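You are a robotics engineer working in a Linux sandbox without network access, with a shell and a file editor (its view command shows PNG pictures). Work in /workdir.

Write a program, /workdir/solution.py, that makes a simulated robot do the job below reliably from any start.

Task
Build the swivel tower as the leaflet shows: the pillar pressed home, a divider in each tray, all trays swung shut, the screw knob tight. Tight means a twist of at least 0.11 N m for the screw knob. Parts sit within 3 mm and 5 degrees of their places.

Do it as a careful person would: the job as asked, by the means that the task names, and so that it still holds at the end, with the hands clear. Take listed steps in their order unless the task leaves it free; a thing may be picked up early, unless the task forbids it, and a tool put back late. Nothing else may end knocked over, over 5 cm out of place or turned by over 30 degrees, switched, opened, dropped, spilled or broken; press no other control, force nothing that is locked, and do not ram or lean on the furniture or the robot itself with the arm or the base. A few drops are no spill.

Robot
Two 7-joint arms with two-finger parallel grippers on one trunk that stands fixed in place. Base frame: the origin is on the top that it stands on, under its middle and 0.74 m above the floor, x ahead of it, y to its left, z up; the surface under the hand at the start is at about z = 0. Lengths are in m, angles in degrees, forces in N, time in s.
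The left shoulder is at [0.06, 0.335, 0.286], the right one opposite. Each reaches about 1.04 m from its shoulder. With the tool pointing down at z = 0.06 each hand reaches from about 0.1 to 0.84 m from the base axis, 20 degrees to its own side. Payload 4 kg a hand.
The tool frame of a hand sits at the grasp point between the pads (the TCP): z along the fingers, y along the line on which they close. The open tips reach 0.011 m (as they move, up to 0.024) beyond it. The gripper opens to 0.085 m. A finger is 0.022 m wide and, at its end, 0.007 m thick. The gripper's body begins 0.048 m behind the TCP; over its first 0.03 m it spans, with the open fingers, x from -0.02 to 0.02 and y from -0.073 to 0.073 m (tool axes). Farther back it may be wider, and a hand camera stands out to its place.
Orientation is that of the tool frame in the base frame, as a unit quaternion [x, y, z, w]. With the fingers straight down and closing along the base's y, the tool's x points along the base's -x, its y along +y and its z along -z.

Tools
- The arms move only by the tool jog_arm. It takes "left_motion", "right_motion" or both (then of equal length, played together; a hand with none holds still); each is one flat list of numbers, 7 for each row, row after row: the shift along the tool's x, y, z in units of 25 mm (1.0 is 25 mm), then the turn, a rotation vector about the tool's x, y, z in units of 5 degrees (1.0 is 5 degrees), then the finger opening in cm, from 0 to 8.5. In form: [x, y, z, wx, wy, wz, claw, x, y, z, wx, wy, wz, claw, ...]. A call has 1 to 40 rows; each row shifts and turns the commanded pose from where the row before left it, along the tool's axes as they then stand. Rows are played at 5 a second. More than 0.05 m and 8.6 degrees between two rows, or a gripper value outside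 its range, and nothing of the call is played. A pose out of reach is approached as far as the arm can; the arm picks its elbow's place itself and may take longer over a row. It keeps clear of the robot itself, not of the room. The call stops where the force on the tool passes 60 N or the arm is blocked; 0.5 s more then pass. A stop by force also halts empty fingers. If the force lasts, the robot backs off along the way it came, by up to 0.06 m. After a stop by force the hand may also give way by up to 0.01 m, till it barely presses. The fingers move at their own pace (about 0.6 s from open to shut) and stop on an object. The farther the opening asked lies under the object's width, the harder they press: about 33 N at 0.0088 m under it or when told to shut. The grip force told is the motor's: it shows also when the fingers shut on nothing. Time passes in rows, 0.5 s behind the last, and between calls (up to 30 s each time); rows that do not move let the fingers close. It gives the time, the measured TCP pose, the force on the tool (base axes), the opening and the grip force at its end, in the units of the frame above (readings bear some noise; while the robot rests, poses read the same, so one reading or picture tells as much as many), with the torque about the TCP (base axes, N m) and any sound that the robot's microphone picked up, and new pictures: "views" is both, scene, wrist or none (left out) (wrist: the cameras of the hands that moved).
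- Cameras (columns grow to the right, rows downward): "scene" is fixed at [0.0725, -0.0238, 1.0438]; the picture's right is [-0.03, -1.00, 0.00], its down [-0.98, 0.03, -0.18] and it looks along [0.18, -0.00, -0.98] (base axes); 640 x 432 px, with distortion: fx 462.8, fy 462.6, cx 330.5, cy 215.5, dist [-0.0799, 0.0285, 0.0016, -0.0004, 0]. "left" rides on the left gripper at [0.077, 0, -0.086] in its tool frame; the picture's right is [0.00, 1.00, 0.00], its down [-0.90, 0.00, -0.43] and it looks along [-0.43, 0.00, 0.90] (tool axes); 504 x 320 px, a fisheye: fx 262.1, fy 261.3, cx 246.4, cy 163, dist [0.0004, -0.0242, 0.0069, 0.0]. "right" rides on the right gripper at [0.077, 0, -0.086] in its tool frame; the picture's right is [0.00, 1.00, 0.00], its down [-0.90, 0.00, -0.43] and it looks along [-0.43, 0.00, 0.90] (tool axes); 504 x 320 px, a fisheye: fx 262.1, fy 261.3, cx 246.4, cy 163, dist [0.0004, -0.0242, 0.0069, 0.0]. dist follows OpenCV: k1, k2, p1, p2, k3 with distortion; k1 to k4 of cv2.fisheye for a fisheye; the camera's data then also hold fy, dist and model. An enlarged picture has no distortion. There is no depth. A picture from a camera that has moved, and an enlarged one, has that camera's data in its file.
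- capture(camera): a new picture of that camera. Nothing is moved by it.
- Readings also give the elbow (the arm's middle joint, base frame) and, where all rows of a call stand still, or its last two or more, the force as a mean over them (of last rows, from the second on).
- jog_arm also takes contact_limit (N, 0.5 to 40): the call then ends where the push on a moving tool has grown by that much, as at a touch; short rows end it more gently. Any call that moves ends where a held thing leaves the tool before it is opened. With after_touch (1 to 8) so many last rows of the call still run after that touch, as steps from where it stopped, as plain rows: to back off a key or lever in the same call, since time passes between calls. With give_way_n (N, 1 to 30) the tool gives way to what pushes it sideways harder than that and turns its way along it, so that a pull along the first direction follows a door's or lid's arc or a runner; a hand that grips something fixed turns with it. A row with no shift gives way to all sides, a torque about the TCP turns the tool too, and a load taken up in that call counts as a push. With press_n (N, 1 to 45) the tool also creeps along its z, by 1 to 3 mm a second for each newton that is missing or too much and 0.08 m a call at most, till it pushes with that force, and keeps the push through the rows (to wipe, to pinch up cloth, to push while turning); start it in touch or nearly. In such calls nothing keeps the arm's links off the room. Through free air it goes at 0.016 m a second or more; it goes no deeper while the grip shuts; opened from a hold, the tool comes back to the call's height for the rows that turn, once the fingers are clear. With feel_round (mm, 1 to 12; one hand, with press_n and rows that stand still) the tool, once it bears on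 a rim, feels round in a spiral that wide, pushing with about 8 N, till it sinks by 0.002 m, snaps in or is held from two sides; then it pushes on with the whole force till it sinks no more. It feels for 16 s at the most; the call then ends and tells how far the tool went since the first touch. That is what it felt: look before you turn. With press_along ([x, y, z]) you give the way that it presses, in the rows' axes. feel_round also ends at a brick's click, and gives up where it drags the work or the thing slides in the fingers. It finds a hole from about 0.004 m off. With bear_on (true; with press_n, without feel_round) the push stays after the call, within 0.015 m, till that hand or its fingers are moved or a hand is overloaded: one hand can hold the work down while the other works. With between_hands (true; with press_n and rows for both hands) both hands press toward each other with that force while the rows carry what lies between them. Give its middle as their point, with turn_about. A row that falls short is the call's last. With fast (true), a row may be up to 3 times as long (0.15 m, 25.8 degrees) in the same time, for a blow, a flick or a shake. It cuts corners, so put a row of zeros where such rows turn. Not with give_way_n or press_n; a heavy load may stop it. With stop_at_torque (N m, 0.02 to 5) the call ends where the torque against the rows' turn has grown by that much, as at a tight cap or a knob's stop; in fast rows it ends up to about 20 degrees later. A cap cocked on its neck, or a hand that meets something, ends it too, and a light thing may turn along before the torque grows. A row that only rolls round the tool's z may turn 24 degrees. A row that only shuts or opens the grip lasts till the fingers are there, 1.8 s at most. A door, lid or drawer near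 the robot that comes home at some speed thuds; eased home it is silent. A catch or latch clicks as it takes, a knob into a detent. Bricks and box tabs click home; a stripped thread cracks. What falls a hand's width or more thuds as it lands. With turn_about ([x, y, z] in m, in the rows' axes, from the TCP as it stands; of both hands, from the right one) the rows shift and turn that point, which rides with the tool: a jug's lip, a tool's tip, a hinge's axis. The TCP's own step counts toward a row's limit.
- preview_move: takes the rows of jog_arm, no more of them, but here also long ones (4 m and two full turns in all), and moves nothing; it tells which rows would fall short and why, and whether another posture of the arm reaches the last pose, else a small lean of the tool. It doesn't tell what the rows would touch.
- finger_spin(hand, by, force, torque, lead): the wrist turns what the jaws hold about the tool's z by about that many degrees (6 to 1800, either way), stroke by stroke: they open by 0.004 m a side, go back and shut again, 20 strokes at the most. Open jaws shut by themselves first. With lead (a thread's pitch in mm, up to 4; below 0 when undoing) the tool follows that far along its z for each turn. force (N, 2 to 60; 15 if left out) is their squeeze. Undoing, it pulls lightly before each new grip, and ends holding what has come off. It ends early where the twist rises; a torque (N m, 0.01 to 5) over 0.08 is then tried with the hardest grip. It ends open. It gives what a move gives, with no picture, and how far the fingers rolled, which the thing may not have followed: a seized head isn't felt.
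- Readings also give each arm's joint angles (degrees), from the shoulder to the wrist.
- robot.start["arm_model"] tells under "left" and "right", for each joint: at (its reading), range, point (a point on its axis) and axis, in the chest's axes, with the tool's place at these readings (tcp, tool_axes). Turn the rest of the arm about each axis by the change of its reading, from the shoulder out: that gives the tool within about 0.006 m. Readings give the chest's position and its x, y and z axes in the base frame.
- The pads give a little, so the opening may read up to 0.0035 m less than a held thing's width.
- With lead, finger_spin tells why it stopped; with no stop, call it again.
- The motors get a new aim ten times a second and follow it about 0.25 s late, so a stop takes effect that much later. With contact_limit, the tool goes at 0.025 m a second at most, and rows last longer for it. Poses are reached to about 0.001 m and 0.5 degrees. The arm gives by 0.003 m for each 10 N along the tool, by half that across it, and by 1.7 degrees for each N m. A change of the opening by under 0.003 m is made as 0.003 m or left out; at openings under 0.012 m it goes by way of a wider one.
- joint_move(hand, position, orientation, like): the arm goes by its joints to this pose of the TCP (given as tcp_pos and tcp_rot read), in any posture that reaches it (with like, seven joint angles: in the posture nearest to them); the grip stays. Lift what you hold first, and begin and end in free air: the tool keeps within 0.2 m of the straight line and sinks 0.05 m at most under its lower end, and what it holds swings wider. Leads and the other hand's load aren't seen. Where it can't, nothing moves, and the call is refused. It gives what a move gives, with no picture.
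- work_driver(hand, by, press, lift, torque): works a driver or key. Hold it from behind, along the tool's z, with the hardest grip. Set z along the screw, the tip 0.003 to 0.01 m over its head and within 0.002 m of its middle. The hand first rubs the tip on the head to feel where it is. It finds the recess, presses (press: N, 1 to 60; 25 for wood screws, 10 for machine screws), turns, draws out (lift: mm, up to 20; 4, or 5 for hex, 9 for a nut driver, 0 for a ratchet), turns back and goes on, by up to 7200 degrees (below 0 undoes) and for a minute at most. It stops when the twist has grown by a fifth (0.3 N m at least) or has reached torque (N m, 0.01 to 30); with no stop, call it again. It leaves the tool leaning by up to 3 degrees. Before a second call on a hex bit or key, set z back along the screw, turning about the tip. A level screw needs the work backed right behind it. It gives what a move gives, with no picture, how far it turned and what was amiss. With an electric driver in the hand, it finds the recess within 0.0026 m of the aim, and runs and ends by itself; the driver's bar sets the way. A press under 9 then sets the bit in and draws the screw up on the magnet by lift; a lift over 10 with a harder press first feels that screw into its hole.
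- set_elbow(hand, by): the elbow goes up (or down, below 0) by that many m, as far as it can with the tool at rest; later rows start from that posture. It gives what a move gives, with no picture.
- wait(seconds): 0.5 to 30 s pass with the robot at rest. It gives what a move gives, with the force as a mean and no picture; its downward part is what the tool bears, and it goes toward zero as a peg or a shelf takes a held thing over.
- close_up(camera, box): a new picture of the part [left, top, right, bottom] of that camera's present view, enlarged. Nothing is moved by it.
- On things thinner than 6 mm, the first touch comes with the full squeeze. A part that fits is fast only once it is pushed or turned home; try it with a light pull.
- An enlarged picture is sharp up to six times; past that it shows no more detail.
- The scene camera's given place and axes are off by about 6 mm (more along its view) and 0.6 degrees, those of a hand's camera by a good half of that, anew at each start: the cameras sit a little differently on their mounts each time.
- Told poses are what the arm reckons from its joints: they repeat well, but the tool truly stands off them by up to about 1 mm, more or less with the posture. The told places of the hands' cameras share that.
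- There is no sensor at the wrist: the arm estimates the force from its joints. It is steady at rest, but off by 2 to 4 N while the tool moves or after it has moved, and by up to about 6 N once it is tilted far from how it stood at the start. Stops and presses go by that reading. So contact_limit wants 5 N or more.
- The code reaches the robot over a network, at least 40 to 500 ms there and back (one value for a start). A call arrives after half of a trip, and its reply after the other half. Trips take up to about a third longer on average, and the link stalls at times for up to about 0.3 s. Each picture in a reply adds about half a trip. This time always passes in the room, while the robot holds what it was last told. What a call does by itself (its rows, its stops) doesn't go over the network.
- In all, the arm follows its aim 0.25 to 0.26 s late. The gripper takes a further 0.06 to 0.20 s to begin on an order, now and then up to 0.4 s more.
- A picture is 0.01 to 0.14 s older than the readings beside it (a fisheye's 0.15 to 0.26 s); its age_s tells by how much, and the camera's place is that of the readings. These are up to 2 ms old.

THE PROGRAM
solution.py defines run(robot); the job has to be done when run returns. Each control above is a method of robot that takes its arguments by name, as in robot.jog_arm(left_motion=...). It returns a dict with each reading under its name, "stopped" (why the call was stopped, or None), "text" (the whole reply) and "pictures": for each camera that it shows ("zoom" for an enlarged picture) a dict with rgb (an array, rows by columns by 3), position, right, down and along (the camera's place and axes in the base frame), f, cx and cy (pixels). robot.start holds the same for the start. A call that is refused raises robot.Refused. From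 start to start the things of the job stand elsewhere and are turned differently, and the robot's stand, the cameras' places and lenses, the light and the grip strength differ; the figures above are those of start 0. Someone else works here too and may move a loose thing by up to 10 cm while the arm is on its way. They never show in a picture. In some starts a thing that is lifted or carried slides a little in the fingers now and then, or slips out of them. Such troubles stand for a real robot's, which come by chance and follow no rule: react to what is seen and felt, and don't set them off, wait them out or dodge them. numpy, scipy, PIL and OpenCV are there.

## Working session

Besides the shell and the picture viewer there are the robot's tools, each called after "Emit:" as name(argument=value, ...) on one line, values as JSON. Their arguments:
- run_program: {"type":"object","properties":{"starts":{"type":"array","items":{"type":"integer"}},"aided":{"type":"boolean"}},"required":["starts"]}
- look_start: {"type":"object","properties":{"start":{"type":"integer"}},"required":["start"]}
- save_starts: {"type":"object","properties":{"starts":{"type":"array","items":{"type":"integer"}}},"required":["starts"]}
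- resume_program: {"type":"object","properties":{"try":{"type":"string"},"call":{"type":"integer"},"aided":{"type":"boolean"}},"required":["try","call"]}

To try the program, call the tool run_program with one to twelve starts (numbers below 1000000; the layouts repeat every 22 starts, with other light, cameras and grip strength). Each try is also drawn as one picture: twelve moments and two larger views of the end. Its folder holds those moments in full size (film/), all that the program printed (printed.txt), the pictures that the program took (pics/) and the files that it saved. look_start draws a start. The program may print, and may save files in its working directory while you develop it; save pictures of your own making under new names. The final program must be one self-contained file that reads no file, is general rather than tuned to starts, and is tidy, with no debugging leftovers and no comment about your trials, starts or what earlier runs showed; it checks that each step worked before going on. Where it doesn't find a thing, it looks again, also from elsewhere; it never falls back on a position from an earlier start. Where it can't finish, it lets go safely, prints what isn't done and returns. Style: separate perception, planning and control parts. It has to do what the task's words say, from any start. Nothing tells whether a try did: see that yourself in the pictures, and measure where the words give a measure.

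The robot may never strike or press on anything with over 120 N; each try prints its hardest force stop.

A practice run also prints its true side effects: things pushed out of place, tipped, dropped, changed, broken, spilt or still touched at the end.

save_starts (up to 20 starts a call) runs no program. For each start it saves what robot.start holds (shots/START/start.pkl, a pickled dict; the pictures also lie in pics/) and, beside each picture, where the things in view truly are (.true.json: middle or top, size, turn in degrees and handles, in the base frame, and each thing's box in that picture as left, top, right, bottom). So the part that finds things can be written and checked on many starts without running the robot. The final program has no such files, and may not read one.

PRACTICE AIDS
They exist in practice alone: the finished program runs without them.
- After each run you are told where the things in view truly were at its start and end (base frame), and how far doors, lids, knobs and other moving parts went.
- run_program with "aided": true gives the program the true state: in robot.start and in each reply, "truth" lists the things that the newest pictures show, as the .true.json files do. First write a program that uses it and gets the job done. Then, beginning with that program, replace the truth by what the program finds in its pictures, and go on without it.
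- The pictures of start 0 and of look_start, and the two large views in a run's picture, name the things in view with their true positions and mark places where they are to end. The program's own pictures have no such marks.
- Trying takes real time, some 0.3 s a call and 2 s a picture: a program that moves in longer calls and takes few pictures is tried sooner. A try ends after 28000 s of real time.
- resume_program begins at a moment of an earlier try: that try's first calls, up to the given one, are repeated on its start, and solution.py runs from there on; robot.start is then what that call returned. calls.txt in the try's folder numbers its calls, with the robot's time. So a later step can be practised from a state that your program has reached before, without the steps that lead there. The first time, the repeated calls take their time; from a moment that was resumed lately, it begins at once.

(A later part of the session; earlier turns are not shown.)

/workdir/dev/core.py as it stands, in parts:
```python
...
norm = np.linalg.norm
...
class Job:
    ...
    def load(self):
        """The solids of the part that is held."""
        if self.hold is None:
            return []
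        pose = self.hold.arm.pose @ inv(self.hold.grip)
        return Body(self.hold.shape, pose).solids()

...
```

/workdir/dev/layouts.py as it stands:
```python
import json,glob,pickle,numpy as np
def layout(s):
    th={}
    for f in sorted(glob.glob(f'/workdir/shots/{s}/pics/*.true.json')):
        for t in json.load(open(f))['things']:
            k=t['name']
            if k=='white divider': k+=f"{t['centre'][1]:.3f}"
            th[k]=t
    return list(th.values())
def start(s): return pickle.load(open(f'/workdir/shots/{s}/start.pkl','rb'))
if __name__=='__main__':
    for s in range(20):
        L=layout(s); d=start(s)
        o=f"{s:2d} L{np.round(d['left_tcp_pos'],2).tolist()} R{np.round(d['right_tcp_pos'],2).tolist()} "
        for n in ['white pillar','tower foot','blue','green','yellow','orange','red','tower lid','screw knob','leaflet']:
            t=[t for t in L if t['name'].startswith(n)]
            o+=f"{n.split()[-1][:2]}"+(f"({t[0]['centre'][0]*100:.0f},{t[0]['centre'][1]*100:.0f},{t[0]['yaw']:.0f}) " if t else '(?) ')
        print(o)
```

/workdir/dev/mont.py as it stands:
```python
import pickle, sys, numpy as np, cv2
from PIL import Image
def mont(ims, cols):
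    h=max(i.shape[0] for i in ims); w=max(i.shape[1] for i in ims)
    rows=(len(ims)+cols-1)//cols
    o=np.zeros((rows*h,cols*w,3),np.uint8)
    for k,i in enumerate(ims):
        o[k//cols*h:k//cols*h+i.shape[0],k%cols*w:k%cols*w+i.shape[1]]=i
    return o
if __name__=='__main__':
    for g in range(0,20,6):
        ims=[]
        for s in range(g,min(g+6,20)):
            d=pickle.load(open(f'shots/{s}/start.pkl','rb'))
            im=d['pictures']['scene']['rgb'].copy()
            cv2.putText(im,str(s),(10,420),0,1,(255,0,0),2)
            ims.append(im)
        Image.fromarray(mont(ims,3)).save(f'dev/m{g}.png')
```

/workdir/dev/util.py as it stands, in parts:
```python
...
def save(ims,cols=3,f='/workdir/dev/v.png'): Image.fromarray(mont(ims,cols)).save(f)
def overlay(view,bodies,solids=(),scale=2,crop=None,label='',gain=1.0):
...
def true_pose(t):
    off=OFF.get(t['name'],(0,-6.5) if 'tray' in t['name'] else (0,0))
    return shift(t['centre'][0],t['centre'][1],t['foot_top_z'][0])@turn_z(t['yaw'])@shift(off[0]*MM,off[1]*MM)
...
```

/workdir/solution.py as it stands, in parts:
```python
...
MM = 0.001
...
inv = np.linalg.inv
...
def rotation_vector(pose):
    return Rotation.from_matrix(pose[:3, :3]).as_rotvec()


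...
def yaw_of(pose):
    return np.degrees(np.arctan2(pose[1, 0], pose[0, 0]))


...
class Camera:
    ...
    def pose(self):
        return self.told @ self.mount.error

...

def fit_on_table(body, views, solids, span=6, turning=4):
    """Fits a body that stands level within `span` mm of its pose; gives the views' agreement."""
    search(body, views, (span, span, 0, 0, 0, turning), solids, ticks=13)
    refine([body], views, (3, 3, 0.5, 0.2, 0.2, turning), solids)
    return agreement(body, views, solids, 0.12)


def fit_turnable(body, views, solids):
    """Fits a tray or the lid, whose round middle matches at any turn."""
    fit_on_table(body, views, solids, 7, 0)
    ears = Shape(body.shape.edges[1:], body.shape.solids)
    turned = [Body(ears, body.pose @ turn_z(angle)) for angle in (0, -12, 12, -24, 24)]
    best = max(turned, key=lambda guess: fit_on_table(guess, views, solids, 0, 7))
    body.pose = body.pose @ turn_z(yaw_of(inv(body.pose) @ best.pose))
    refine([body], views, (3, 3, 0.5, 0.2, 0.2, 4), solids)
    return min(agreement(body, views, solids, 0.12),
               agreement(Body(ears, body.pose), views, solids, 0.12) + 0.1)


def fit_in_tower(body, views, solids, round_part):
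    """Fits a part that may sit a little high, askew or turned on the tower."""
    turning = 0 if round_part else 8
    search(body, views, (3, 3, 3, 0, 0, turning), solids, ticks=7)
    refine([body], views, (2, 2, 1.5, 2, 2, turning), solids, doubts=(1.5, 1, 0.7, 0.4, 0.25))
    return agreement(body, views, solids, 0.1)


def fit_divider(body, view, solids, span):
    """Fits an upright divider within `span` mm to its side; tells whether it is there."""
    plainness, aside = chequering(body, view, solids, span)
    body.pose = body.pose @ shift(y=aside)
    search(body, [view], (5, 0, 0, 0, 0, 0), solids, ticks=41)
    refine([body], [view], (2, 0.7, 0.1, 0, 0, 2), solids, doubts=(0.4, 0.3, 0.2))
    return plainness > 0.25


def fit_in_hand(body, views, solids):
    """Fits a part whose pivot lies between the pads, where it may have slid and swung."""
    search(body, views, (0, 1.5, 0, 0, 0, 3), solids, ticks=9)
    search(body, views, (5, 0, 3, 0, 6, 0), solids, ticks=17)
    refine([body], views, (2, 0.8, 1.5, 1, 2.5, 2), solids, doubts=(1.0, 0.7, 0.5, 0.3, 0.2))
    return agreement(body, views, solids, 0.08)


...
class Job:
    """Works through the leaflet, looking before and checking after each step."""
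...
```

```bash
cd /workdir; cat dev/rec.py dev/util.py build.sh; ls runs/009_start0 runs/009_start0/film; ls runs/009_start0/pics | wc -l; du -sh runs; df -h /workdir
```

```text
# ---------------------------------------------------------------- dev recorder
import pickle as _pk, os as _os, sys as _sys, time as _time, traceback as _tb
class _Rec:
    def __init__(s, robot, past=None):
        s._r, s.Refused, s._past, s._f, s._n = robot, robot.Refused, list(past or []), open("log.pkl", "wb"), 0
        s.start = s._past.pop(0)[2] if s._past else robot.start
        s._save("start", {}, s.start)
    def _save(s, name, kw, reply):
        if isinstance(reply, dict) and reply.get("pictures"):
            reply = dict(reply, pictures={k: dict(p, rgb=cv2.imencode(".png", p["rgb"], [cv2.IMWRITE_PNG_COMPRESSION, 1])[1]) for k, p in reply["pictures"].items()})
        _pk.dump((name, kw, reply), s._f); s._f.flush()
    def __getattr__(s, name):
        def call(**kw):
            if s._past:
                was, _, reply = s._past.pop(0)
                assert was == name, (was, name, s._n)
            else:
                try: reply = getattr(s._r, name)(**kw)
                except s.Refused as e: reply = str(e)
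            s._n += 1; s._save(name, kw, reply)
            if isinstance(reply, str): raise s.Refused(reply)
            return reply
        return call
def _load(path):
    out = []
    with open(path, "rb") as f:
        while True:
            try: name, kw, r = _pk.load(f)
            except EOFError: return out
            if isinstance(r, dict):
                for p in (r.get("pictures") or {}).values(): p["rgb"] = cv2.imdecode(p["rgb"], cv2.IMREAD_COLOR)
            out.append((name, kw, r))
RESUME = None
def run(robot):
    past = _load(RESUME[0])[:RESUME[1] + 1] if RESUME else None
    Job(_Rec(robot, past)).run()
import pickle,sys,json,time; sys.path.insert(0,'/workdir/dev')
from core import *
from mont import mont; from PIL import Image
np.set_printoptions(precision=3,suppress=True,linewidth=200)
def save(ims,cols=3,f='/workdir/dev/v.png'): Image.fromarray(mont(ims,cols)).save(f)
def overlay(view,bodies,solids=(),scale=2,crop=None,label='',gain=1.0):
    im=cv2.resize(np.clip(view.picture['rgb']*gain,0,255).astype(np.uint8),None,fx=scale,fy=scale,interpolation=cv2.INTER_CUBIC)
    allp=[]
    for b in bodies:
        oth=[s for o in bodies if o is not b for s in o.solids()]
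        t=EdgeTrace(b,view,[*solids,*oth])
        if t.count<1: continue
        bl=t.blur(0.4*MM); t.scan(2*bl.max()); off,w=t.nearest(bl)
        for p,ww in zip(t.pixels,w):
            cv2.circle(im,tuple(np.rint(((p+0.5)*scale-0.5)*8).astype(int)),8,(0,255,0) if ww>0.4 else (255,0,255),-1,cv2.LINE_AA,3)
        allp.append(t.pixels)
    if crop and allp:
        c=(np.vstack(allp).min(0)+np.vstack(allp).max(0))/2*scale
        x,y=np.clip(c-crop/2,0,np.maximum(np.array(im.shape[1::-1])-crop,0)).astype(int); im=im[y:y+crop,x:x+crop].copy()
    cv2.putText(im,label,(4,16),0,0.5,(255,255,0),1)
    return im
OFF={'tower foot':(6.5,-8.5),'tower lid':(9.5,-11)}
def true_pose(t):
    off=OFF.get(t['name'],(0,-6.5) if 'tray' in t['name'] else (0,0))
    return shift(t['centre'][0],t['centre'][1],t['foot_top_z'][0])@turn_z(t['yaw'])@shift(off[0]*MM,off[1]*MM)
def shape_of(n):
    return TRAY if 'tray' in n else {'tower foot':FOOT,'tower lid':LID,'white pillar':PILLAR,'white divider':DIVIDER,'screw knob':KNOB}.get(n)
def zoom(path,mount=None):
    p=pickle.load(open(path,'rb'))
    cover=[s.moved(p['tool']) for s in hand_solids(p['gap'])+finger_solids(p['gap'])] if 'tool' in p else []
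    return View(p,mount or Mount(0.004,0.4),cover)
def fitdims(make,p0,items,doubts=(1.5,1,0.7,0.5,0.3,0.25,0.2,0.2),solids=(),prior=3.0):
    """items: (pose, view); make(p)->Shape with constant sample count"""
    p=np.array(p0,float)
    for d in doubts:
        A=np.eye(len(p))/prior**2; b=A@(np.array(p0)-p); ws=[]
        for pose,v in items:
            sh=make(p); t=EdgeTrace(Body(sh,pose),v,solids)
            if t.count<3: continue
            eye=place(inv(pose),v.pose[:3,3]); S=sh.samples(eye)[:,:3]
            idx=[np.argmin(norm(S-l,axis=1)) for l in t.local]
            bl=t.blur(d*MM); t.scan(2.5*bl.max()); off,w=t.nearest(bl); ws.append(w.mean())
            J=[]
            for k in range(len(p)):
                q=p.copy(); q[k]+=1e-4; S2=make(q).samples(eye)[:,:3]
                if len(S2)!=len(S): q[k]-=2e-4; S2=2*S-make(q).samples(eye)[:,:3]
                J.append((t.pull*((S2-S)[idx]@pose[:3,:3].T)).sum(1)/1e-4)
            J=np.array(J).T; w=w/t.blur(0.2*MM)**2
            A+=J.T@(J*w[:,None]); b+=J.T@(off*w)
        p+=np.linalg.solve(A,b)
    return p,np.sqrt(np.diag(inv(A))),np.array(ws)
#!/bin/bash
# build.sh [dev-file ...]: concatenates src/*.py (+ dev extras) into solution.py
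cd /workdir; cat src/*.py "$@" > solution.py; cat src/*.py > dev/core.py
runs/009_start0:
calls.txt
film
film.png
log.pkl
pics
printed.txt
solution.py

runs/009_start0/film:
00_0s.png
01_36s.png
02_60s.png
03_98s.png
04_136s.png
05_175s.png
06_216s.png
07_276s.png
08_349s.png
09_483s.png
10_600s.png
11_706s.png
270
469M	runs
Filesystem      Size  Used Avail Use% Mounted on
/dev/vda        252G  1.9G   80G   3% /
```

```bash
cd /workdir; for n in 0 2 5 12; do echo == $n; cat runs/009_start$n/printed.txt; done; head -120 runs/009_start0/calls.txt | cut -c1-150
```

```text
== 0
divider of the green tray: it met something above its place
yellow tray: the foot is nowhere to be seen
yellow tray: the tower is not plainly seen
yellow tray: the tower is not plainly seen
yellow tray: the tower is not plainly seen
yellow tray: the foot is nowhere to be seen
yellow tray: the foot is nowhere to be seen
Stopped, as the yellow tray would not go into its place. Not done: yellow tray, divider of the yellow tray, orange tray, divider of the orange tray, red tray, divider of the red tray, lid, knob.
== 2
pillar: it does not sit right
pillar: the foot is nowhere to be seen
pillar: the foot is nowhere to be seen
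pillar: the foot is nowhere to be seen
pillar: the foot is nowhere to be seen
pillar: the foot is nowhere to be seen
Stopped, as the pillar would not go into its place. Not done: pillar, blue tray, divider of the blue tray, green tray, divider of the green tray, yellow tray, divider of the yellow tray, orange tray, divider of the orange tray, red tray, divider of the red tray, lid, knob.
== 5
divider of the blue tray: it met something above its place
divider of the blue tray: it met something above its place
divider of the blue tray: the right arm has no free way
divider of the blue tray: the right arm has no free way
divider of the blue tray: the right arm has no free way
divider of the blue tray: the right arm has no free way
Stopped, as the divider of the blue tray would not go into its place. Not done: divider of the blue tray, green tray, divider of the green tray, yellow tray, divider of the yellow tray, orange tray, divider of the orange tray, red tray, divider of the red tray, lid, knob.
== 12
divider of the green tray: it does not sit right
divider of the green tray: no arm can bring it to its place
divider of the green tray: no arm can bring it to its place
divider of the green tray: no arm can bring it to its place
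divider of the green tray: no arm can bring it to its place
divider of the green tray: no arm can bring it to its place
Stopped, as the divider of the green tray would not go into its place. Not done: divider of the green tray, yellow tray, divider of the yellow tray, orange tray, divider of the orange tray, red tray, divider of the red tray, lid, knob.
1 1.7 s jog_arm
2 1.9 s capture
3 2.2 s capture
4 5.4 s jog_arm
5 5.6 s capture
6 5.9 s capture
7 9.1 s jog_arm
8 9.3 s capture
9 9.6 s capture
10 24.4 s joint_move
11 25.9 s jog_arm
12 26.9 s jog_arm
13 27.1 s close_up
14 28.4 s jog_arm
15 30.1 s jog_arm
16 31.4 s jog_arm
17 32.9 s jog_arm
18 34.1 s jog_arm
19 36.5 s jog_arm
20 36.7 s capture
21 38.6 s jog_arm
22 38.8 s close_up
23 40.1 s jog_arm
24 42.4 s jog_arm
25 45.5 s jog_arm
26 47.6 s jog_arm
27 49.1 s jog_arm
28 50.2 s jog_arm
29 50.4 s close_up
30 55.4 s jog_arm
31 58.8 s jog_arm
32 59.0 s close_up
33 60.4 s jog_arm
34 62.1 s jog_arm
35 63.4 s jog_arm
36 64.9 s jog_arm
37 66.2 s jog_arm
38 68.1 s jog_arm
39 68.3 s capture
40 70.2 s jog_arm
41 70.4 s close_up
42 71.8 s jog_arm
43 74.5 s jog_arm
44 74.7 s close_up
45 80.1 s jog_arm
46 81.8 s jog_arm
47 83.4 s jog_arm
48 84.9 s jog_arm
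49 86.6 s jog_arm
50 86.8 s close_up
51 89.7 s jog_arm
52 89.8 s close_up
53 91.1 s jog_arm
54 92.8 s jog_arm
55 93.9 s jog_arm
56 95.4 s jog_arm
57 96.7 s jog_arm
58 97.9 s jog_arm
59 109.9 s joint_move
60 111.0 s jog_arm
61 111.1 s capture
62 113.1 s jog_arm
63 113.3 s close_up
64 114.7 s jog_arm
65 117.3 s jog_arm
66 118.6 s jog_arm
67 120.1 s jog_arm
68 121.6 s jog_arm
69 121.8 s close_up
70 128.0 s jog_arm
71 132.5 s jog_arm
72 132.7 s close_up
73 134.0 s jog_arm
74 135.7 s jog_arm
75 137.0 s jog_arm
76 138.5 s jog_arm
77 139.8 s jog_arm
78 143.8 s jog_arm
79 144.0 s capture
80 145.9 s jog_arm
81 146.1 s close_up
82 147.4 s jog_arm
83 150.1 s jog_arm
84 150.3 s close_up
85 154.7 s jog_arm
86 156.4 s jog_arm
87 157.9 s jog_arm
88 159.4 s jog_arm
89 160.7 s jog_arm
90 160.9 s close_up
91 164.7 s jog_arm
92 168.5 s jog_arm
93 168.7 s close_up
94 170.2 s jog_arm
95 171.8 s jog_arm
96 173.1 s jog_arm
97 174.6 s jog_arm
98 175.9 s jog_arm
99 181.9 s jog_arm
100 182.1 s capture
101 184.0 s jog_arm
102 184.2 s close_up
103 185.6 s jog_arm
104 187.9 s jog_arm
105 188.9 s jog_arm
106 190.8 s jog_arm
107 192.7 s jog_arm
108 193.9 s jog_arm
109 194.1 s capture
110 196.0 s jog_arm
111 196.2 s close_up
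112 197.5 s jog_arm
113 200.2 s jog_arm
114 201.2 s jog_arm
115 202.7 s jog_arm
116 204.1 s jog_arm
117 204.2 s close_up
118 207.3 s jog_arm
119 210.2 s jog_arm
120 210.4 s close_up
```

```bash
cd /workdir; python3 - <<'E'
import sys; sys.path.insert(0,'dev')
import pickle,cv2
f=open('runs/009_start0/log.pkl','rb')
for i in range(25):
    n,kw,r=pickle.load(f)
    if i in (0,24,20): print(i,n,list(r.keys())); print(r['text'][:1200]); print(r.get('truth',[])[:3])
E
```

```text
0 start ['stopped', 'text', 'clock', 'left_tcp_pos', 'left_tcp_rot', 'left_wrist_force', 'left_ft_torque', 'left_finger_gap', 'left_grasp_force', 'left_joint angles', 'left_elbow', 'right_tcp_pos', 'right_tcp_rot', 'right_wrist_force', 'right_ft_torque', 'right_finger_gap', 'right_grasp_force', 'right_joint angles', 'right_elbow', 'chest position', 'chest axes', 'truth', 'pictures', 'arm_model']
clock: 0.0
left_tcp_pos: [0.4292, 0.1656, 0.3504]
left_tcp_rot: [0.0, 1.0, 0.0, 0.0]
left_wrist_force: [0.0, 0.0, 0.0]
left_ft_torque: [0.0, 0.0, 0.0]
left_finger_gap: 0.0851
left_grasp_force: 0.0
left_joint angles: [4.2, 14.4, -25.9, 83.4, 6.3, 83.6, 149.8]
left_elbow: [0.1621, 0.3279, 0.6941]
right_tcp_pos: [0.4243, -0.1759, 0.3156]
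right_tcp_rot: [0.001, 1.0, 0.001, 0.0]
right_wrist_force: [0.0, 0.0, 0.0]
right_ft_torque: [0.0, 0.0, 0.0]
right_finger_gap: 0.0851
right_grasp_force: 0.0
right_joint angles: [-11.7, 17.6, -46.2, 89.8, 12.8, 78.1, 144.2]
right_elbow: [0.179, -0.3621, 0.688]
chest position: [0.0, 0.0001, 0.2858]
chest axes: [[1.0, -0.0004, 0.0], [0.0004, 1.0, 0.0], [0.0, 0.0, 1.0]]
[{'name': 'tower foot', 'centre': [0.259, -0.058, 0.076], 'size': [0.124, 0.126, 0.152], 'yaw': 17.0, 'tilt': 0, 'foot_top_z': [0.0, 0.152]}, {'name': 'blue round tray', 'centre': [0.276, -0.271, 0.012], 'size': [0.082, 0.11, 0.024], 'yaw': -22.0, 'tilt': 0, 'foot_top_z': [0.0, 0.024]}, {'name': 'white divider', 'centre': [0.48, -0.233, 0.018], 'size': [0.074, 0.003, 0.02], 'yaw': 0.0, 'tilt': 0, 'foot_top_z': [0.008, 0.028]}]
20 capture ['stopped', 'text', 'taken', 'truth', 'pictures']
taken
[{'name': 'tower foot', 'centre': [0.259, -0.058, 0.076], 'size': [0.124, 0.126, 0.152], 'yaw': 17.0, 'tilt': 0, 'foot_top_z': [0.0, 0.152]}, {'name': 'blue round tray', 'centre': [0.276, -0.271, 0.012], 'size': [0.082, 0.11, 0.024], 'yaw': -22.0, 'tilt': 0, 'foot_top_z': [0.0, 0.024]}, {'name': 'white divider', 'centre': [0.48, -0.233, 0.018], 'size': [0.074, 0.003, 0.02], 'yaw': 0.0, 'tilt': 0, 'foot_top_z': [0.008, 0.028]}]
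24 jog_arm ['stopped', 'text', 'clock', 'left_tcp_pos', 'left_tcp_rot', 'left_wrist_force', 'left_ft_torque', 'left_finger_gap', 'left_grasp_force', 'left_joint angles', 'left_elbow', 'right_tcp_pos', 'right_tcp_rot', 'right_wrist_force', 'right_ft_torque', 'right_finger_gap', 'right_grasp_force', 'right_joint angles', 'right_elbow', "right joints allow a turn about the tool's z of", 'chest position', 'chest axes', 'stopped in row 7 (right hand)', 'truth', 'pictures']
clock: 42.4
left_tcp_pos: [0.3103, 0.1664, 0.3697]
left_tcp_rot: [0.733, 0.681, 0.001, 0.001]
left_wrist_force: [0.4, 0.3, -0.9]
left_ft_torque: [-0.1, -0.04, -0.3]
left_finger_gap: 0.0851
left_grasp_force: 0.1
left_joint angles: [2.7, -1.4, -29.2, 96.2, -0.6, 84.9, -117.6]
left_elbow: [0.0471, 0.3372, 0.706]
right_tcp_pos: [0.2188, -0.076, 0.131]
right_tcp_rot: [0.872, -0.489, 0.0, 0.001]
right_wrist_force: [-2.9, -0.8, 1.8]
right_ft_torque: [0.09, -0.15, -0.08]
right_finger_gap: 0.016
right_grasp_force: 33.1
right_joint angles: [47.9, 15.9, -12.0, 127.4, 5.4, 37.3, -122.2]
right_elbow: [0.141, -0.2489, 0.6909]
right joints allow a turn about the tool's z of: [120.0, -360.0]
chest position: [0.0, 0.0001, 0.2858]
chest axes: [[1.0, 0.0, 0.0], [0.0, 1.0, 0.0], [0.0, 0.0, 1.0]]
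stopped in row 7 (right hand): the force on the tool changed by as much as was asked; the commanded pose now lies on the row's line, as far along as the tool got
[{'name': 'tower foot', 'centre': [0.259, -0.057, 0.076], 'size': [0.124, 0.126, 0.152], 'yaw': 16.0, 'tilt': 0, 'foot_top_z': [0.0, 0.152]}, {'name': 'blue round tray', 'centre': [0.276, -0.271, 0.012], 'size': [0.082, 0.11, 0.024], 'yaw': -22.0, 'tilt': 0, 'foot_top_z': [0.0, 0.024]}, {'name': 'white divider', 'centre': [0.48, -0.233, 0.018], 'size': [0.074, 0.003, 0.02], 'yaw': 0.0, 'tilt': 0, 'foot_top_z': [0.008, 0.028]}]
```

```bash
cd /workdir; cat > dev/replay.py <<'E'
"""replay(run) -> events: every fit with its views, the call number and the truth."""
import sys, pickle, copy, importlib.util, io, contextlib
sys.path.insert(0,'/workdir/dev')
import cv2, numpy as np
class End(BaseException): pass
def load(path):
    out=[]
    with open(path,'rb') as f:
        while True:
            try: out.append(pickle.load(f))
            except EOFError: return out
def decode(r):
    if isinstance(r,dict) and r.get('pictures'):
        r=dict(r,pictures={k:dict(p,rgb=cv2.imdecode(p['rgb'],cv2.IMREAD_COLOR)) for k,p in r['pictures'].items()})
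    return r
class Fake:
    class Refused(Exception): pass
    def __init__(s,log,upto=None):
        s.log,s.n,s.upto=log,0,upto or len(log)-1; s.start=decode(log[0][2]); s.truth=log[0][2].get('truth',[])
    def __getattr__(s,name):
        def call(**kw):
            s.n+=1
            if s.n>s.upto: raise End('end')
            was,_,r=s.log[s.n]
            if was!=name: raise End(f'diverged at {s.n}: {was} != {name}')
            if isinstance(r,str): raise s.Refused(r)
            s.truth=r.get('truth',s.truth); return decode(r)
        return call
def module(path):
    spec=importlib.util.spec_from_file_location('sol',path); m=importlib.util.module_from_spec(spec); sys.modules['sol']=m; spec.loader.exec_module(m); return m
def replay(run,upto=None,code=None,hooks=('fit_on_table','fit_in_tower','fit_divider','fit_in_hand','fit_turnable'),quiet=False):
    m=module(code or f'/workdir/runs/{run}/solution.py'); robot=Fake(load(f'/workdir/runs/{run}/log.pkl'),upto); events=[]; depth=[0]
    def wrap(name):
        f=getattr(m,name)
        def g(body,views,solids,*a,**k):
            before=body.pose.copy(); depth[0]+=1
            try: res=f(body,views,solids,*a,**k)
            finally: depth[0]-=1
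            if depth[0]==0:
                vs=views if isinstance(views,list) else [views]
                vs=[copy.copy(v) for v in vs]
                for v in vs: v.cover=list(v.cover)
                events.append(dict(fn=name,n=robot.n,caller=sys._getframe(1).f_code.co_name,before=before,body=copy.copy(body),views=vs,solids=list(solids),res=res,truth=robot.truth,args=a))
            return res
        setattr(m,name,g)
    for h in hooks:
        if hasattr(m,h): wrap(h)
    m.print=lambda *a,**k: (quiet or print(f'[{robot.n}]',*a))
    job=m.Job(robot)
    try: job.run()
    except End as e: quiet or print(e)
    return m,job,robot,events
E
cat > dev/r1.py <<'E'
from util import *; from replay import *
run=sys.argv[1]; m,job,robot,ev=replay(run,int(sys.argv[2]) if len(sys.argv)>2 else None)
for i,e in enumerate(ev):
    off=inv(e['before'])@e['body'].pose
    print(i,e['n'],e['caller'],e['fn'],round(float(e['res']),2),'move',(off[:3,3]/MM).round(1),np.degrees(rotation_vector(off)).round(1),'at',(e['body'].pose[:3,3]/MM).round(1),round(yaw_of(e['body'].pose),1))
E
cd dev; time python3 r1.py 009_start0 115; python3 r1.py 009_start2 45
```

```text
[104] divider of the green tray: it met something above its place
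end
0 13 look_again fit_on_table 0.67 move [-1.2  0.6  0.1] [ 0.2 -0.1  0. ] at [ 474.3 -127.9    4.1] 0.1
1 20 sight_tower fit_on_table 0.66 move [-1.6  1.1  0. ] [ 0.2 -0.1 -0.4] at [266.3 -62.    0. ] 16.2
2 22 measure_hold fit_in_hand 0.75 move [-0.3 -0.4 -0.1] [-0.1 -0.2 -0. ] at [218.1 -76.6  38.9] 31.0
3 29 inspect fit_in_tower 0.78 move [-0.1 -0.3  0.2] [ 0.1  0.1 -0. ] at [217.8 -76.4  14.8] 16.2
4 32 look_again fit_turnable 0.94 move [ 1.2 -1.4 -0. ] [ 0.2 -0.   0.3] at [ 274.  -277.7   -0. ] -22.3
5 39 sight_tower fit_on_table 0.68 move [ 2.5 -2.9 -0.7] [ 0.1 -0.4  0. ] at [268.7 -64.3  -0.7] 16.2
6 41 measure_hold fit_in_hand 0.86 move [ 0.3 -2.   0.3] [-0.1  0.1 -0.2] at [269.7 -65.5 162.7] 16.0
7 44 measure_hold fit_in_hand 0.87 move [-0.1  0.2  0.2] [ 0.1 -0.   0.2] at [272.6 -62.9 126.4] 21.0
8 50 inspect fit_in_tower 0.85 move [ 0.6 -0.6  0.6] [-0.1  0.5  0.2] at [269.2 -64.4  14.5] 16.3
9 52 look_again fit_divider 1.0 move [ 0.7 -1.9  0. ] [0.  0.  0.1] at [ 480.8 -233.1    8. ] -0.0
10 61 sight_tower fit_on_table 0.65 move [ 0.8  1.2 -0.9] [-0.1 -0.2 -0.2] at [269.  -62.5  -0.9] 15.9
11 63 measure_hold fit_in_hand 0.79 move [-2.9 -1.5 -1.5] [-0.1  2.   0.4] at [271.3 -60.3  47.1] -163.8
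12 69 inspect fit_divider 1.0 move [ 1.3 -0.7 -0. ] [ 0.   0.  -0.4] at [270.9 -62.5  16.5] 15.7
13 72 look_again fit_turnable 0.85 move [ 0.7 -2.9  0.6] [-0.2  0.2 -0.1] at [198.8 211.8   0.6] -79.8
14 79 sight_tower fit_on_table 0.61 move [-2.   0.1 -0.3] [ 0.1 -0.2 -0.3] at [267.5 -62.6  -0.3] 15.7
15 81 measure_hold fit_in_hand 0.81 move [ 1.7 -0.6 -0.3] [0.1 0.  1. ] at [269.1 -62.9 161.7] 17.0
16 84 measure_hold fit_in_hand 0.8 move [-0.   0.1  0.2] [0.2 0.1 0. ] at [271.  -62.4 127.3] 20.5
17 90 inspect fit_in_tower 0.75 move [-0.3  0.1  0.4] [-0.1  0.3 -0.5] at [266.2 -63.1  39.3] 15.8
18 93 look_again fit_divider 1.0 move [1.5 0.1 0. ] [ 0. -0.  0.] at [ 481.6 -257.1    8. ] -0.1
19 100 sight_tower fit_on_table 0.71 move [ 1.7 -0.7 -0.7] [ 0.1 -0.4  0. ] at [268.3 -63.2  -0.7] 16.3
20 102 measure_hold fit_in_hand 0.62 move [ 0.6  1.2 -0.9] [-0.1 -0.8  0.2] at [267.5 -64.5  72. ] -163.5
21 109 sight_tower fit_on_table 0.6 move [ 0.9  0.4 -0.7] [ 0.3 -0.1  0.8] at [268.9 -63.   -0.7] 16.7
22 111 measure_hold fit_in_hand 0.67 move [-2.6 -1.4 -2. ] [ 1.4  4.3 -3. ] at [270.8 -61.   71.5] -166.3
[29] pillar: it does not sit right
end
0 13 look_again fit_on_table 0.64 move [-1.4  0.2  1. ] [-0.3 -0.2  0. ] at [473.9 -31.1   5. ] 1.0
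1 20 sight_tower fit_on_table 0.67 move [ 1.4 -1.   0.1] [-0.2 -0.3 -0.3] at [204.7  13.9   0.1] 37.1
2 22 measure_hold fit_in_hand 0.8 move [-0.8 -0.5  2. ] [-0.1 -0.3 -0. ] at [164.6 -16.7  41. ] 37.0
3 29 inspect fit_in_tower 0.78 move [-0.4  0.2  2.4] [-0.5  0.4 -0. ] at [164.5 -16.8  18.6] 37.9
4 35 look_again fit_on_table 0.81 move [ 0.1 -0.1 -0.2] [ 0.1 -0.   0. ] at [164.6 -16.7  18.5] 37.9
5 42 sight_tower fit_on_table 0.03 move [-4.6 -5.7  0.1] [-0.  -0.   0.2] at [203.9   6.5   0.1] 38.1
6 44 sight_tower fit_on_table 0.21 move [-3.3  4.  -0.1] [ 0.1 -0.   0.4] at [254.3 -56.3  -0.1] -179.6
real	0m13.856s
user	0m15.332s
sys	0m0.256s
```

```bash
cd /workdir/dev; cat > r2.py <<'E'
from util import *; from replay import *
run=sys.argv[1]; ids=eval(sys.argv[3]); m,job,robot,ev=replay(run,int(sys.argv[2]),quiet=True)
ims=[]
for i in ids:
    e=ev[i]; v=e['views'][0]
    ims.append(overlay(v,[e['body']],e['solids'],scale=1.25 if v.size[1]>400 else 2,crop=630,label=f"{i} n{e['n']} {e['caller']} {float(e['res']):.2f}"))
    print(i,e['n'],e['caller'],round(float(e['res']),2),(e['body'].pose[:3,3]/MM).round(1),round(yaw_of(e['body'].pose),1))
    for t in e['truth']:
        if norm(np.array(t['centre'][:2])-e['body'].pose[:2,3])<0.06: print('    ',t['name'],(true_pose(t)[:3,3]/MM).round(1),t['yaw'],t['tilt'])
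save(ims,3)
E
python3 r2.py 009_start0 150 '[20,22,23,24,25,26]'
```

```text
20 102 measure_hold 0.62 [267.5 -64.5  72. ] -163.5
     tower foot [266.6 -63.4   0. ] 16.0 0
     blue round tray [266.9 -64.2  15. ] 17.0 0
     white divider [267. -64.  18.] -164.0 0
     green round tray [265.8 -63.2  39. ] 16.0 0
     white divider [269. -63.  73.] -164.0 0
     white pillar [219. -77.  15.] -58.0 0
22 111 measure_hold 0.67 [270.8 -61.   71.5] -166.3
     tower foot [266.6 -63.4   0. ] 16.0 0
     blue round tray [267.9 -63.2  15. ] 17.0 0
     white divider [267. -64.  18.] -163.0 0
     green round tray [267.9 -63.2  39. ] 17.0 0
     white divider [269. -62.  74.] -164.0 1
     white pillar [219. -77.  15.] -58.0 0
23 117 inspect 1.0 [269.4 -65.   42.1] 16.0
     tower foot [266.6 -63.4   0. ] 16.0 0
     blue round tray [268.  -64.2  15. ] 18.0 0
     white divider [268. -64.  18.] -162.0 0
     green round tray [268.  -64.2  39. ] 18.0 0
     white divider [268. -64.  42.] -162.0 0
     white pillar [219. -78.  15.] -58.0 0
24 120 look_again 0.9 [ 396.  -154.1    0.6] -1.3
     yellow round tray [ 395.9 -154.5    0. ] -1.0 0
25 127 sight_tower 0.48 [267.5 -62.1  -0.2] 16.2
     tower foot [266.6 -63.4   0. ] 16.0 0
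     blue round tray [268.  -64.2  15. ] 18.0 0
     white divider [268. -64.  18.] -162.0 0
     green round tray [268.  -64.2  39. ] 18.0 0
     white divider [268. -64.  42.] -162.0 0
     white pillar [219. -78.  15.] -58.0 0
26 137 sight_tower 0.48 [267.4 -61.9  -0. ] 16.2
     tower foot [266.6 -63.4   0. ] 16.0 0
     blue round tray [268.  -64.2  15. ] 18.0 0
     white divider [268. -64.  18.] -162.0 0
     green round tray [268.  -64.2  39. ] 18.0 0
     white divider [268. -64.  42.] -162.0 0
     white pillar [219. -78.  15.] -58.0 0
```

View /workdir/dev/v.png

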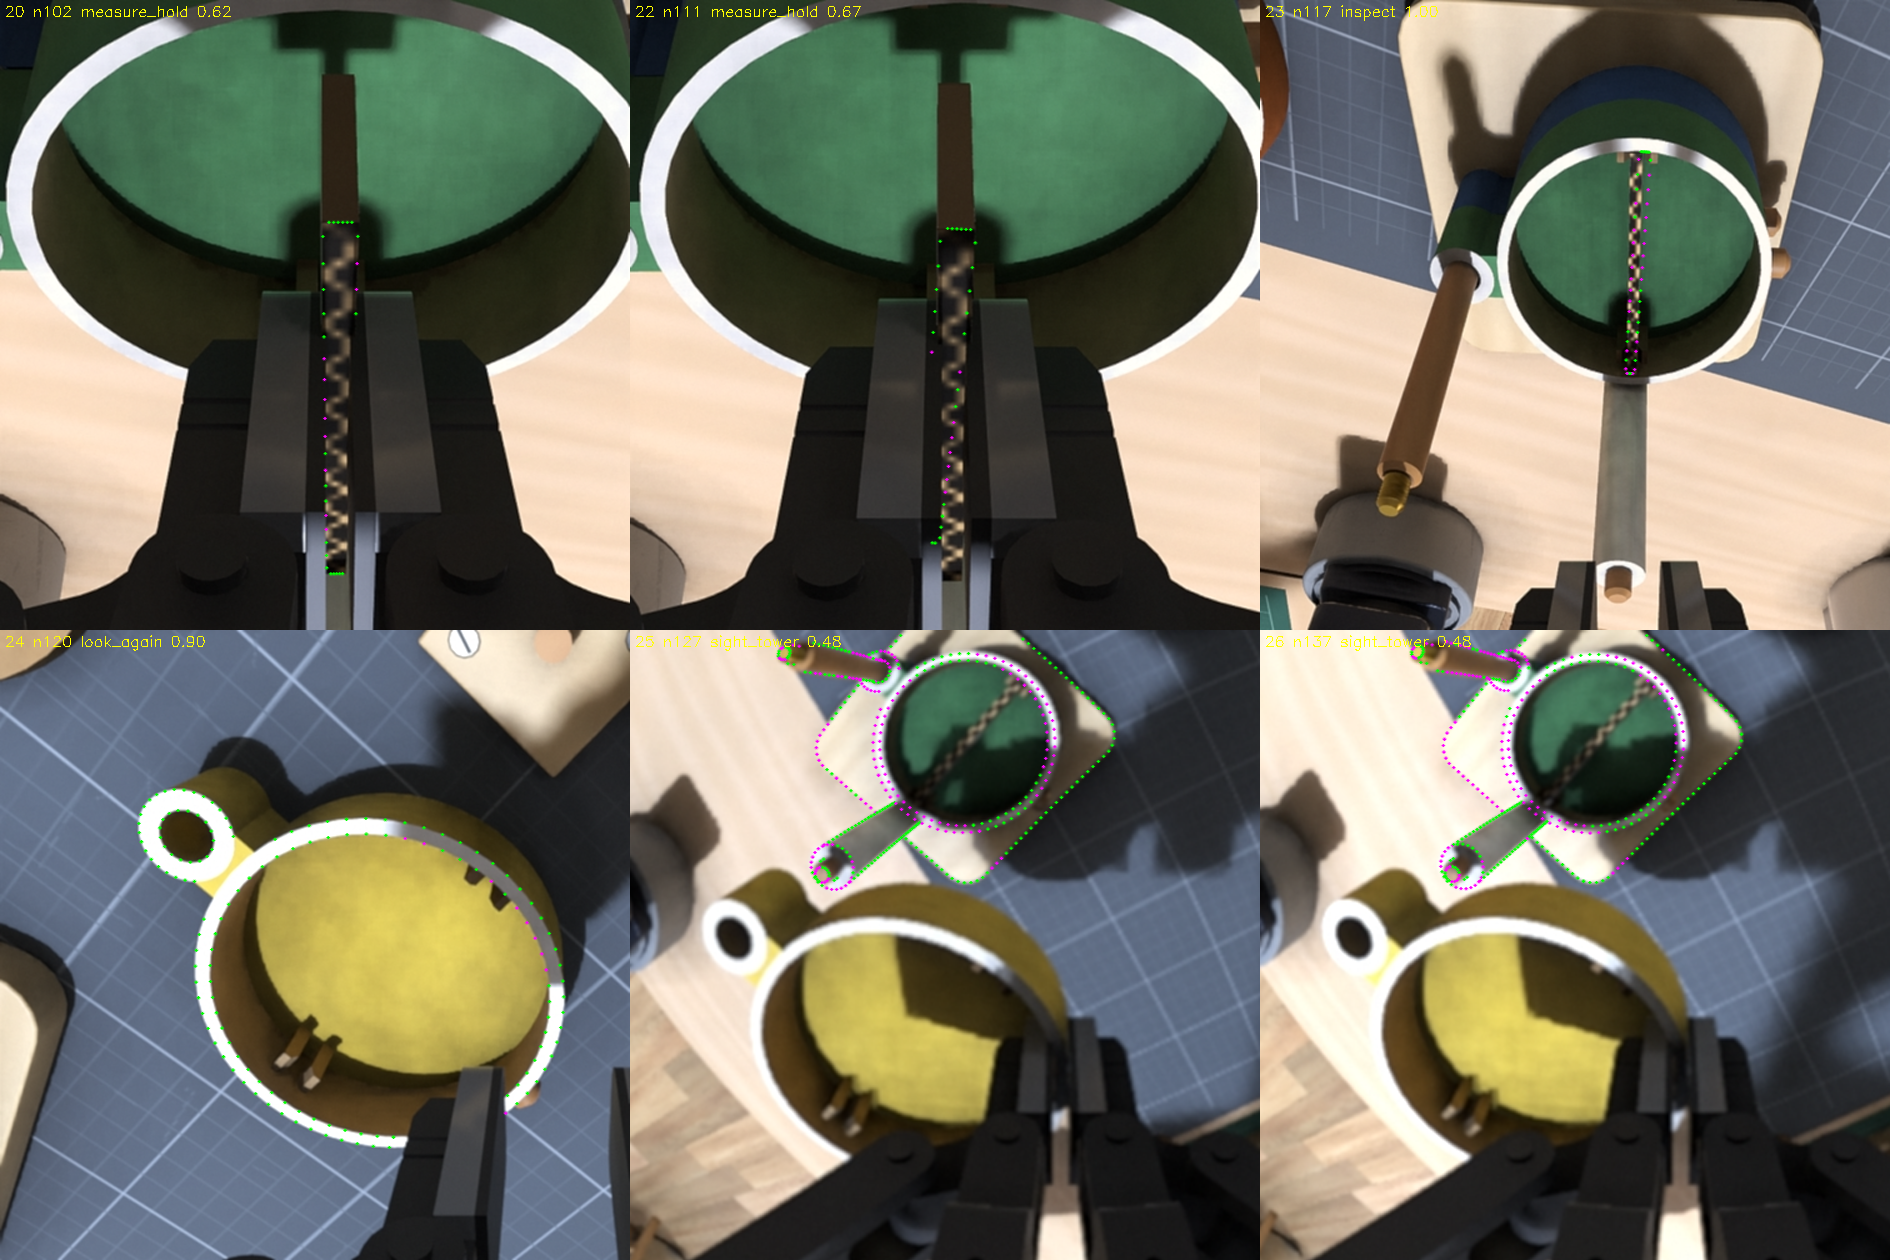

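```bash
cd /workdir/dev; cat > r3.py <<'E'
from util import *; from replay import *
log=load('/workdir/runs/009_start0/log.pkl')
ims=[]
r=decode(log[0][2]); 
for s in ('left',):
    p=r['pictures'][s]['rgb']; ims.append(cv2.resize(np.clip(p[150:,60:440]*1.5,0,255).astype(np.uint8),None,fx=3.3,fy=3.3,interpolation=cv2.INTER_CUBIC))
for n in (13,32):
    p=decode(log[n][2])['pictures']['zoom']['rgb']; ims.append(cv2.resize(np.clip(p*1.5,0,255).astype(np.uint8),None,fx=1.2,fy=1.2))
im=np.zeros((561+605,1254,3),np.uint8); im[:561]=ims[0][:561,:1254]; im[561:,:605]=ims[1]; im[561:,605:1210]=ims[2]
Image.fromarray(im).save('v.png')
E
python3 r3.py
```

```text
(no output)
```

View /workdir/dev/v.png

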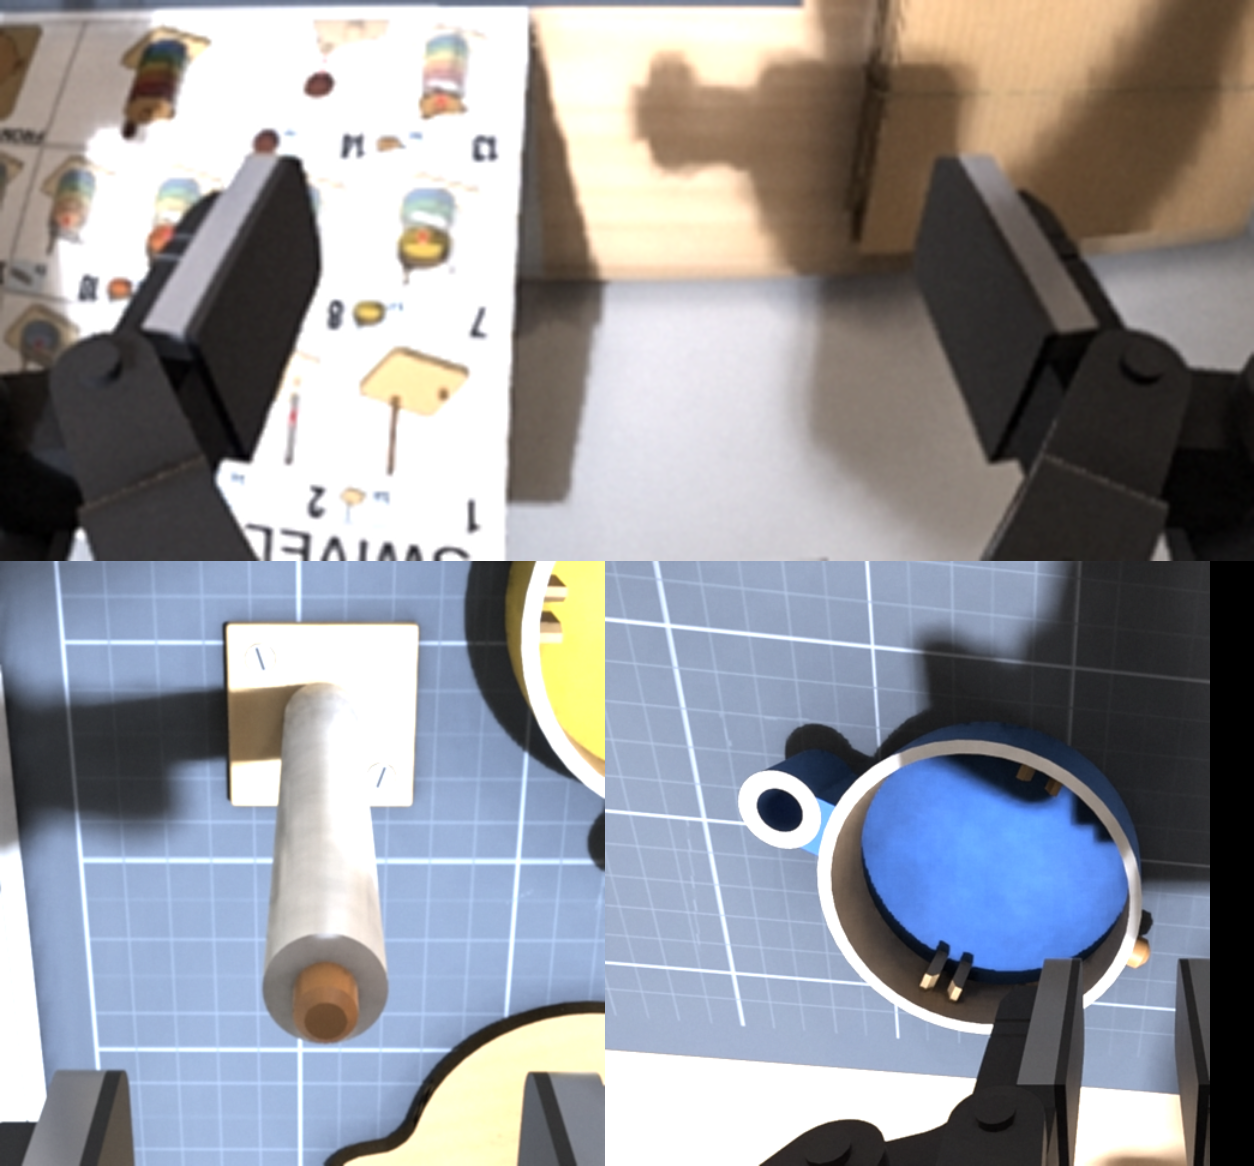

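```bash
cd /workdir/dev; cat t7.py; cat mock.py | head -120; cat mockall.sh
```

```text
from t5 import *
for s in eval(sys.argv[1]):
    V,M=survey_views(s); L=layout(s); t0=time.time()
    ys=[v.pose[1,3] for v in V]; reg=[(-0.06,min(ys)-0.25),(0.72,max(ys)+0.35)]
    rims=Finder(V,reg).rims(); t1=time.time()
    refine(rims,V,(6,6,0,0,0,0),mounts=list(M.values()),doubts=(3,2,1.2,0.7,0.4))
    t2=time.time()
    F=Finder(V,reg); marg=[]
    def best(found,least):
        sc=sorted([round(float(x[0]),2) for x in found],reverse=True); marg.append(sc[:2]); return Finder.best(found,least)
    F.best=best
    R={k.replace(' ',' round '):F.find(k) for k in TRAY_HUES}
    R['tower lid']=F.lid(); R['tower foot']=F.foot(); R['rack']=F.rack(); R['white pillar']=F.pillar(); R['screw knob']=F.knob()
    t3=time.time(); o=f'{s} t {t3-t0:.0f} '
    for (k,b),m in zip(R.items(),marg):
        tp=true_pose([t for t in L if t['name']==k][0]) if k!='rack' else true_pose([t for t in L if t['name']=='white pillar'][0])@shift(0.155,0.005)@turn_z(90)
        sym={'rack':180,'white pillar':90,'screw knob':1e-9}.get(k,360)
        if 'tray' in k and b is not None and apart(tp,b.pose)<0.003 and m[0]>0.5: continue
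        o+=f"{k.split()[0 if 'tray' in k else -1][:3]} "+('MISS' if b is None else f"{apart(tp,b.pose)*1000:.1f}/{(yaw_of(b.pose)-yaw_of(tp)+sym/2)%sym-sym/2:.0f}")+f"{m} "
    print(o)
from util import *
from layouts import layout,start
import core,traceback
class Refused(Exception): pass
class Mock:
    Refused=Refused
    def __init__(s,n):
        s.start=start(n); s.t=0; s.log=[]
    def attach(s,job):
        s.job=job; s.q={h:a.joints.copy() for h,a in job.arms.items()}; s.aim={h:a.chain.forward(a.joints)[0] for h,a in job.arms.items()}
        s.off={h:inv(s.aim[h])@a.pose for h,a in job.arms.items()}; s.aim={h:a.pose.copy() for h,a in job.arms.items()}; s.gap={h:0.085 for h in s.q}; s.sw=0; s.mingap=1; s.elb=0
    def reply(s,text=''):
        r={'stopped':None,'text':text}
        for h,a in s.job.arms.items():
            r[h+'_tcp_pos']=s.aim[h][:3,3]; r[h+'_tcp_rot']=Rotation.from_matrix(s.aim[h][:3,:3]).as_quat(); r[h+'_joint angles']=np.degrees(s.q[h]); r[h+'_finger_gap']=s.gap[h]; r[h+'_elbow']=a.chain.forward(s.q[h])[2]
        return r
    def jog_arm(s,**kw):
        n=0
        for h,a in s.job.arms.items():
            if h+'_motion' not in kw: continue
            R=np.array(kw[h+'_motion']).reshape(-1,7); n=len(R); o=[x for x in s.job.arms.values() if x is not a][0]
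            for r in R:
                assert norm(r[:3])*.025<=0.05 and (norm(r[3:6])*5<=8.6 or (norm(r[:5])<1e-6 and abs(r[5])*5<=24)),r
                s.aim[h]=s.aim[h]@nudge(np.r_[r[:3]*.025,np.radians(r[3:6]*5)])
                keep=a.chain.LEAST_ROOM; a.chain.LEAST_ROOM=keep*0; f=a.chain.follow(s.q[h],[s.aim[h]]); a.chain.LEAST_ROOM=keep
                if f is None: s.log.append(f'SHORT {h} {np.degrees(s.q[h]).round().tolist()} {s.aim[h][:3,3].round(2)} '+'/'.join(f.name for f in traceback.extract_stack()[-7:-2])); return s.reply('out of reach')
                s.q[h]=f[0]; s.sw=max(s.sw,abs(np.degrees(f[0][2]))); s.mingap=min(s.mingap,ball_gap(a.chain.balls([s.aim[h]],f[1]),o.balls()))
            s.gap[h]=R[-1,6]/100 or s.job.width
        s.t+=n*0.2+0.8
        return s.reply()
    def joint_move(s,hand,position,orientation,like):
        a=s.job.arms[hand]; q=np.radians(like); s.t+=1+np.degrees(abs(q-s.q[hand]).max())/20; s.elb+=1; s.q[hand]=q
        s.aim[hand]=shift(*position); s.aim[hand][:3,:3]=Rotation.from_quat(orientation).as_matrix(); return s.reply()
class MJob(Job):
    def survey(s):
        L=layout(s.n); tp={t['name']:true_pose(t) for t in L}; sc=s.scene; P=shift(*tp['white pillar'][:2,3])
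        sc.foot=tp['tower foot']; sc.fixed['stand']=Body(STAND,P); sc.loose['pillar']=Body(PILLAR,P@shift(z=STAND_TOP))
        sc.set_rack(Body(RACK,P@shift(0.005,-0.155)),[x.name for x in s.steps if x.kind is DIVIDER_KIND]); s.planner.bench=bench_solids(sc.bench())
        for k in TRAY_HUES: sc.loose[k]=Body(TRAY,tp[k.replace(' ',' round ')])
        sc.loose['lid']=Body(LID,tp['tower lid']); sc.loose['knob']=Body(KNOB,shift(*tp['screw knob'][:3,3]))
        s.last_seen={x.name:shift() for x in s.steps}
        paths={}
        for a in s.arms.values():
            out=np.array([0.31,a.pose[1,3]])-a.chain.shoulder[:2]; out[0]=max(out[0],np.sqrt(max(.09-out[1]**2,0))); w=np.sign(a.chain.roll(a.pose))
            a.follow(glide(a.aim,a.chain.upright([*a.chain.shoulder[:2]+out,0.37],120*w))); a.follow([a.aim@turn_z(-w*k) for k in range(20,241,20)])
    def plan(s,step):
        s.width=step.kind.width; t,d=super().plan(step); s.robot.log.append(f"{step.name[0] if 'div' in step.name else step.name[:2]}{t.side[0].upper()}{t.cost:.0f}{'' if d else '>'}"); return t,d
    def look_again(s,arm,step): return True
    def sight_tower(s,step):
        high=shift(z=s.CARRY-step.seat[2,3])@s.over_seat(step); s.travel(s.hold.arm,s.lookout(s.hold.arm,high,s.scene.tower()))
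    def align(s,step):
        s.sight_tower(step); arm=s.hold.arm; seat=s.over_seat(step); s.travel(arm,shift(z=step.lift+.003)@seat,step.lift+.003); return seat
    def fit(s,step,seat): s.hold.arm.reach(seat); s.release(step)
    def inspect(s,step):
        arm=s.working; body=Body(step.kind.shape,s.scene.foot@step.seat)
        s.travel(arm,s.lookout(arm,raised(shift(z=0.02)@arm.aim,s.CARRY+0.02),body)); s.scene.built[step.name]=Body(body.shape,step.seat)
if __name__=='__main__':
  for n in eval(sys.argv[1]):
    m=Mock(n); j=MJob(m); j.n=n; j.ATTEMPTS=1; m.attach(j); t0=time.time()
    core.print=lambda *a: m.log.append('['+' '.join(a).replace('divider of the ','d ')[:60]+']') if 'built' not in a[0] else None
    j.run(); print(n,*m.log,f'| T{m.t:.0f} c{time.time()-t0:.0f} sw{m.sw:.0f} e{m.elb} g{m.mingap*1000:.0f}',flush=True)
cd /workdir; cat src/*.py > dev/core.py; export OMP_NUM_THREADS=1 OPENBLAS_NUM_THREADS=1; (python3 dev/mock.py "${1:-range(0,10)}" > /tmp/a.txt 2>&1 & python3 dev/mock.py "${2:-range(10,20)}" > /tmp/b.txt 2>&1; wait); cat /tmp/a.txt /tmp/b.txt | cut -c1-400
```

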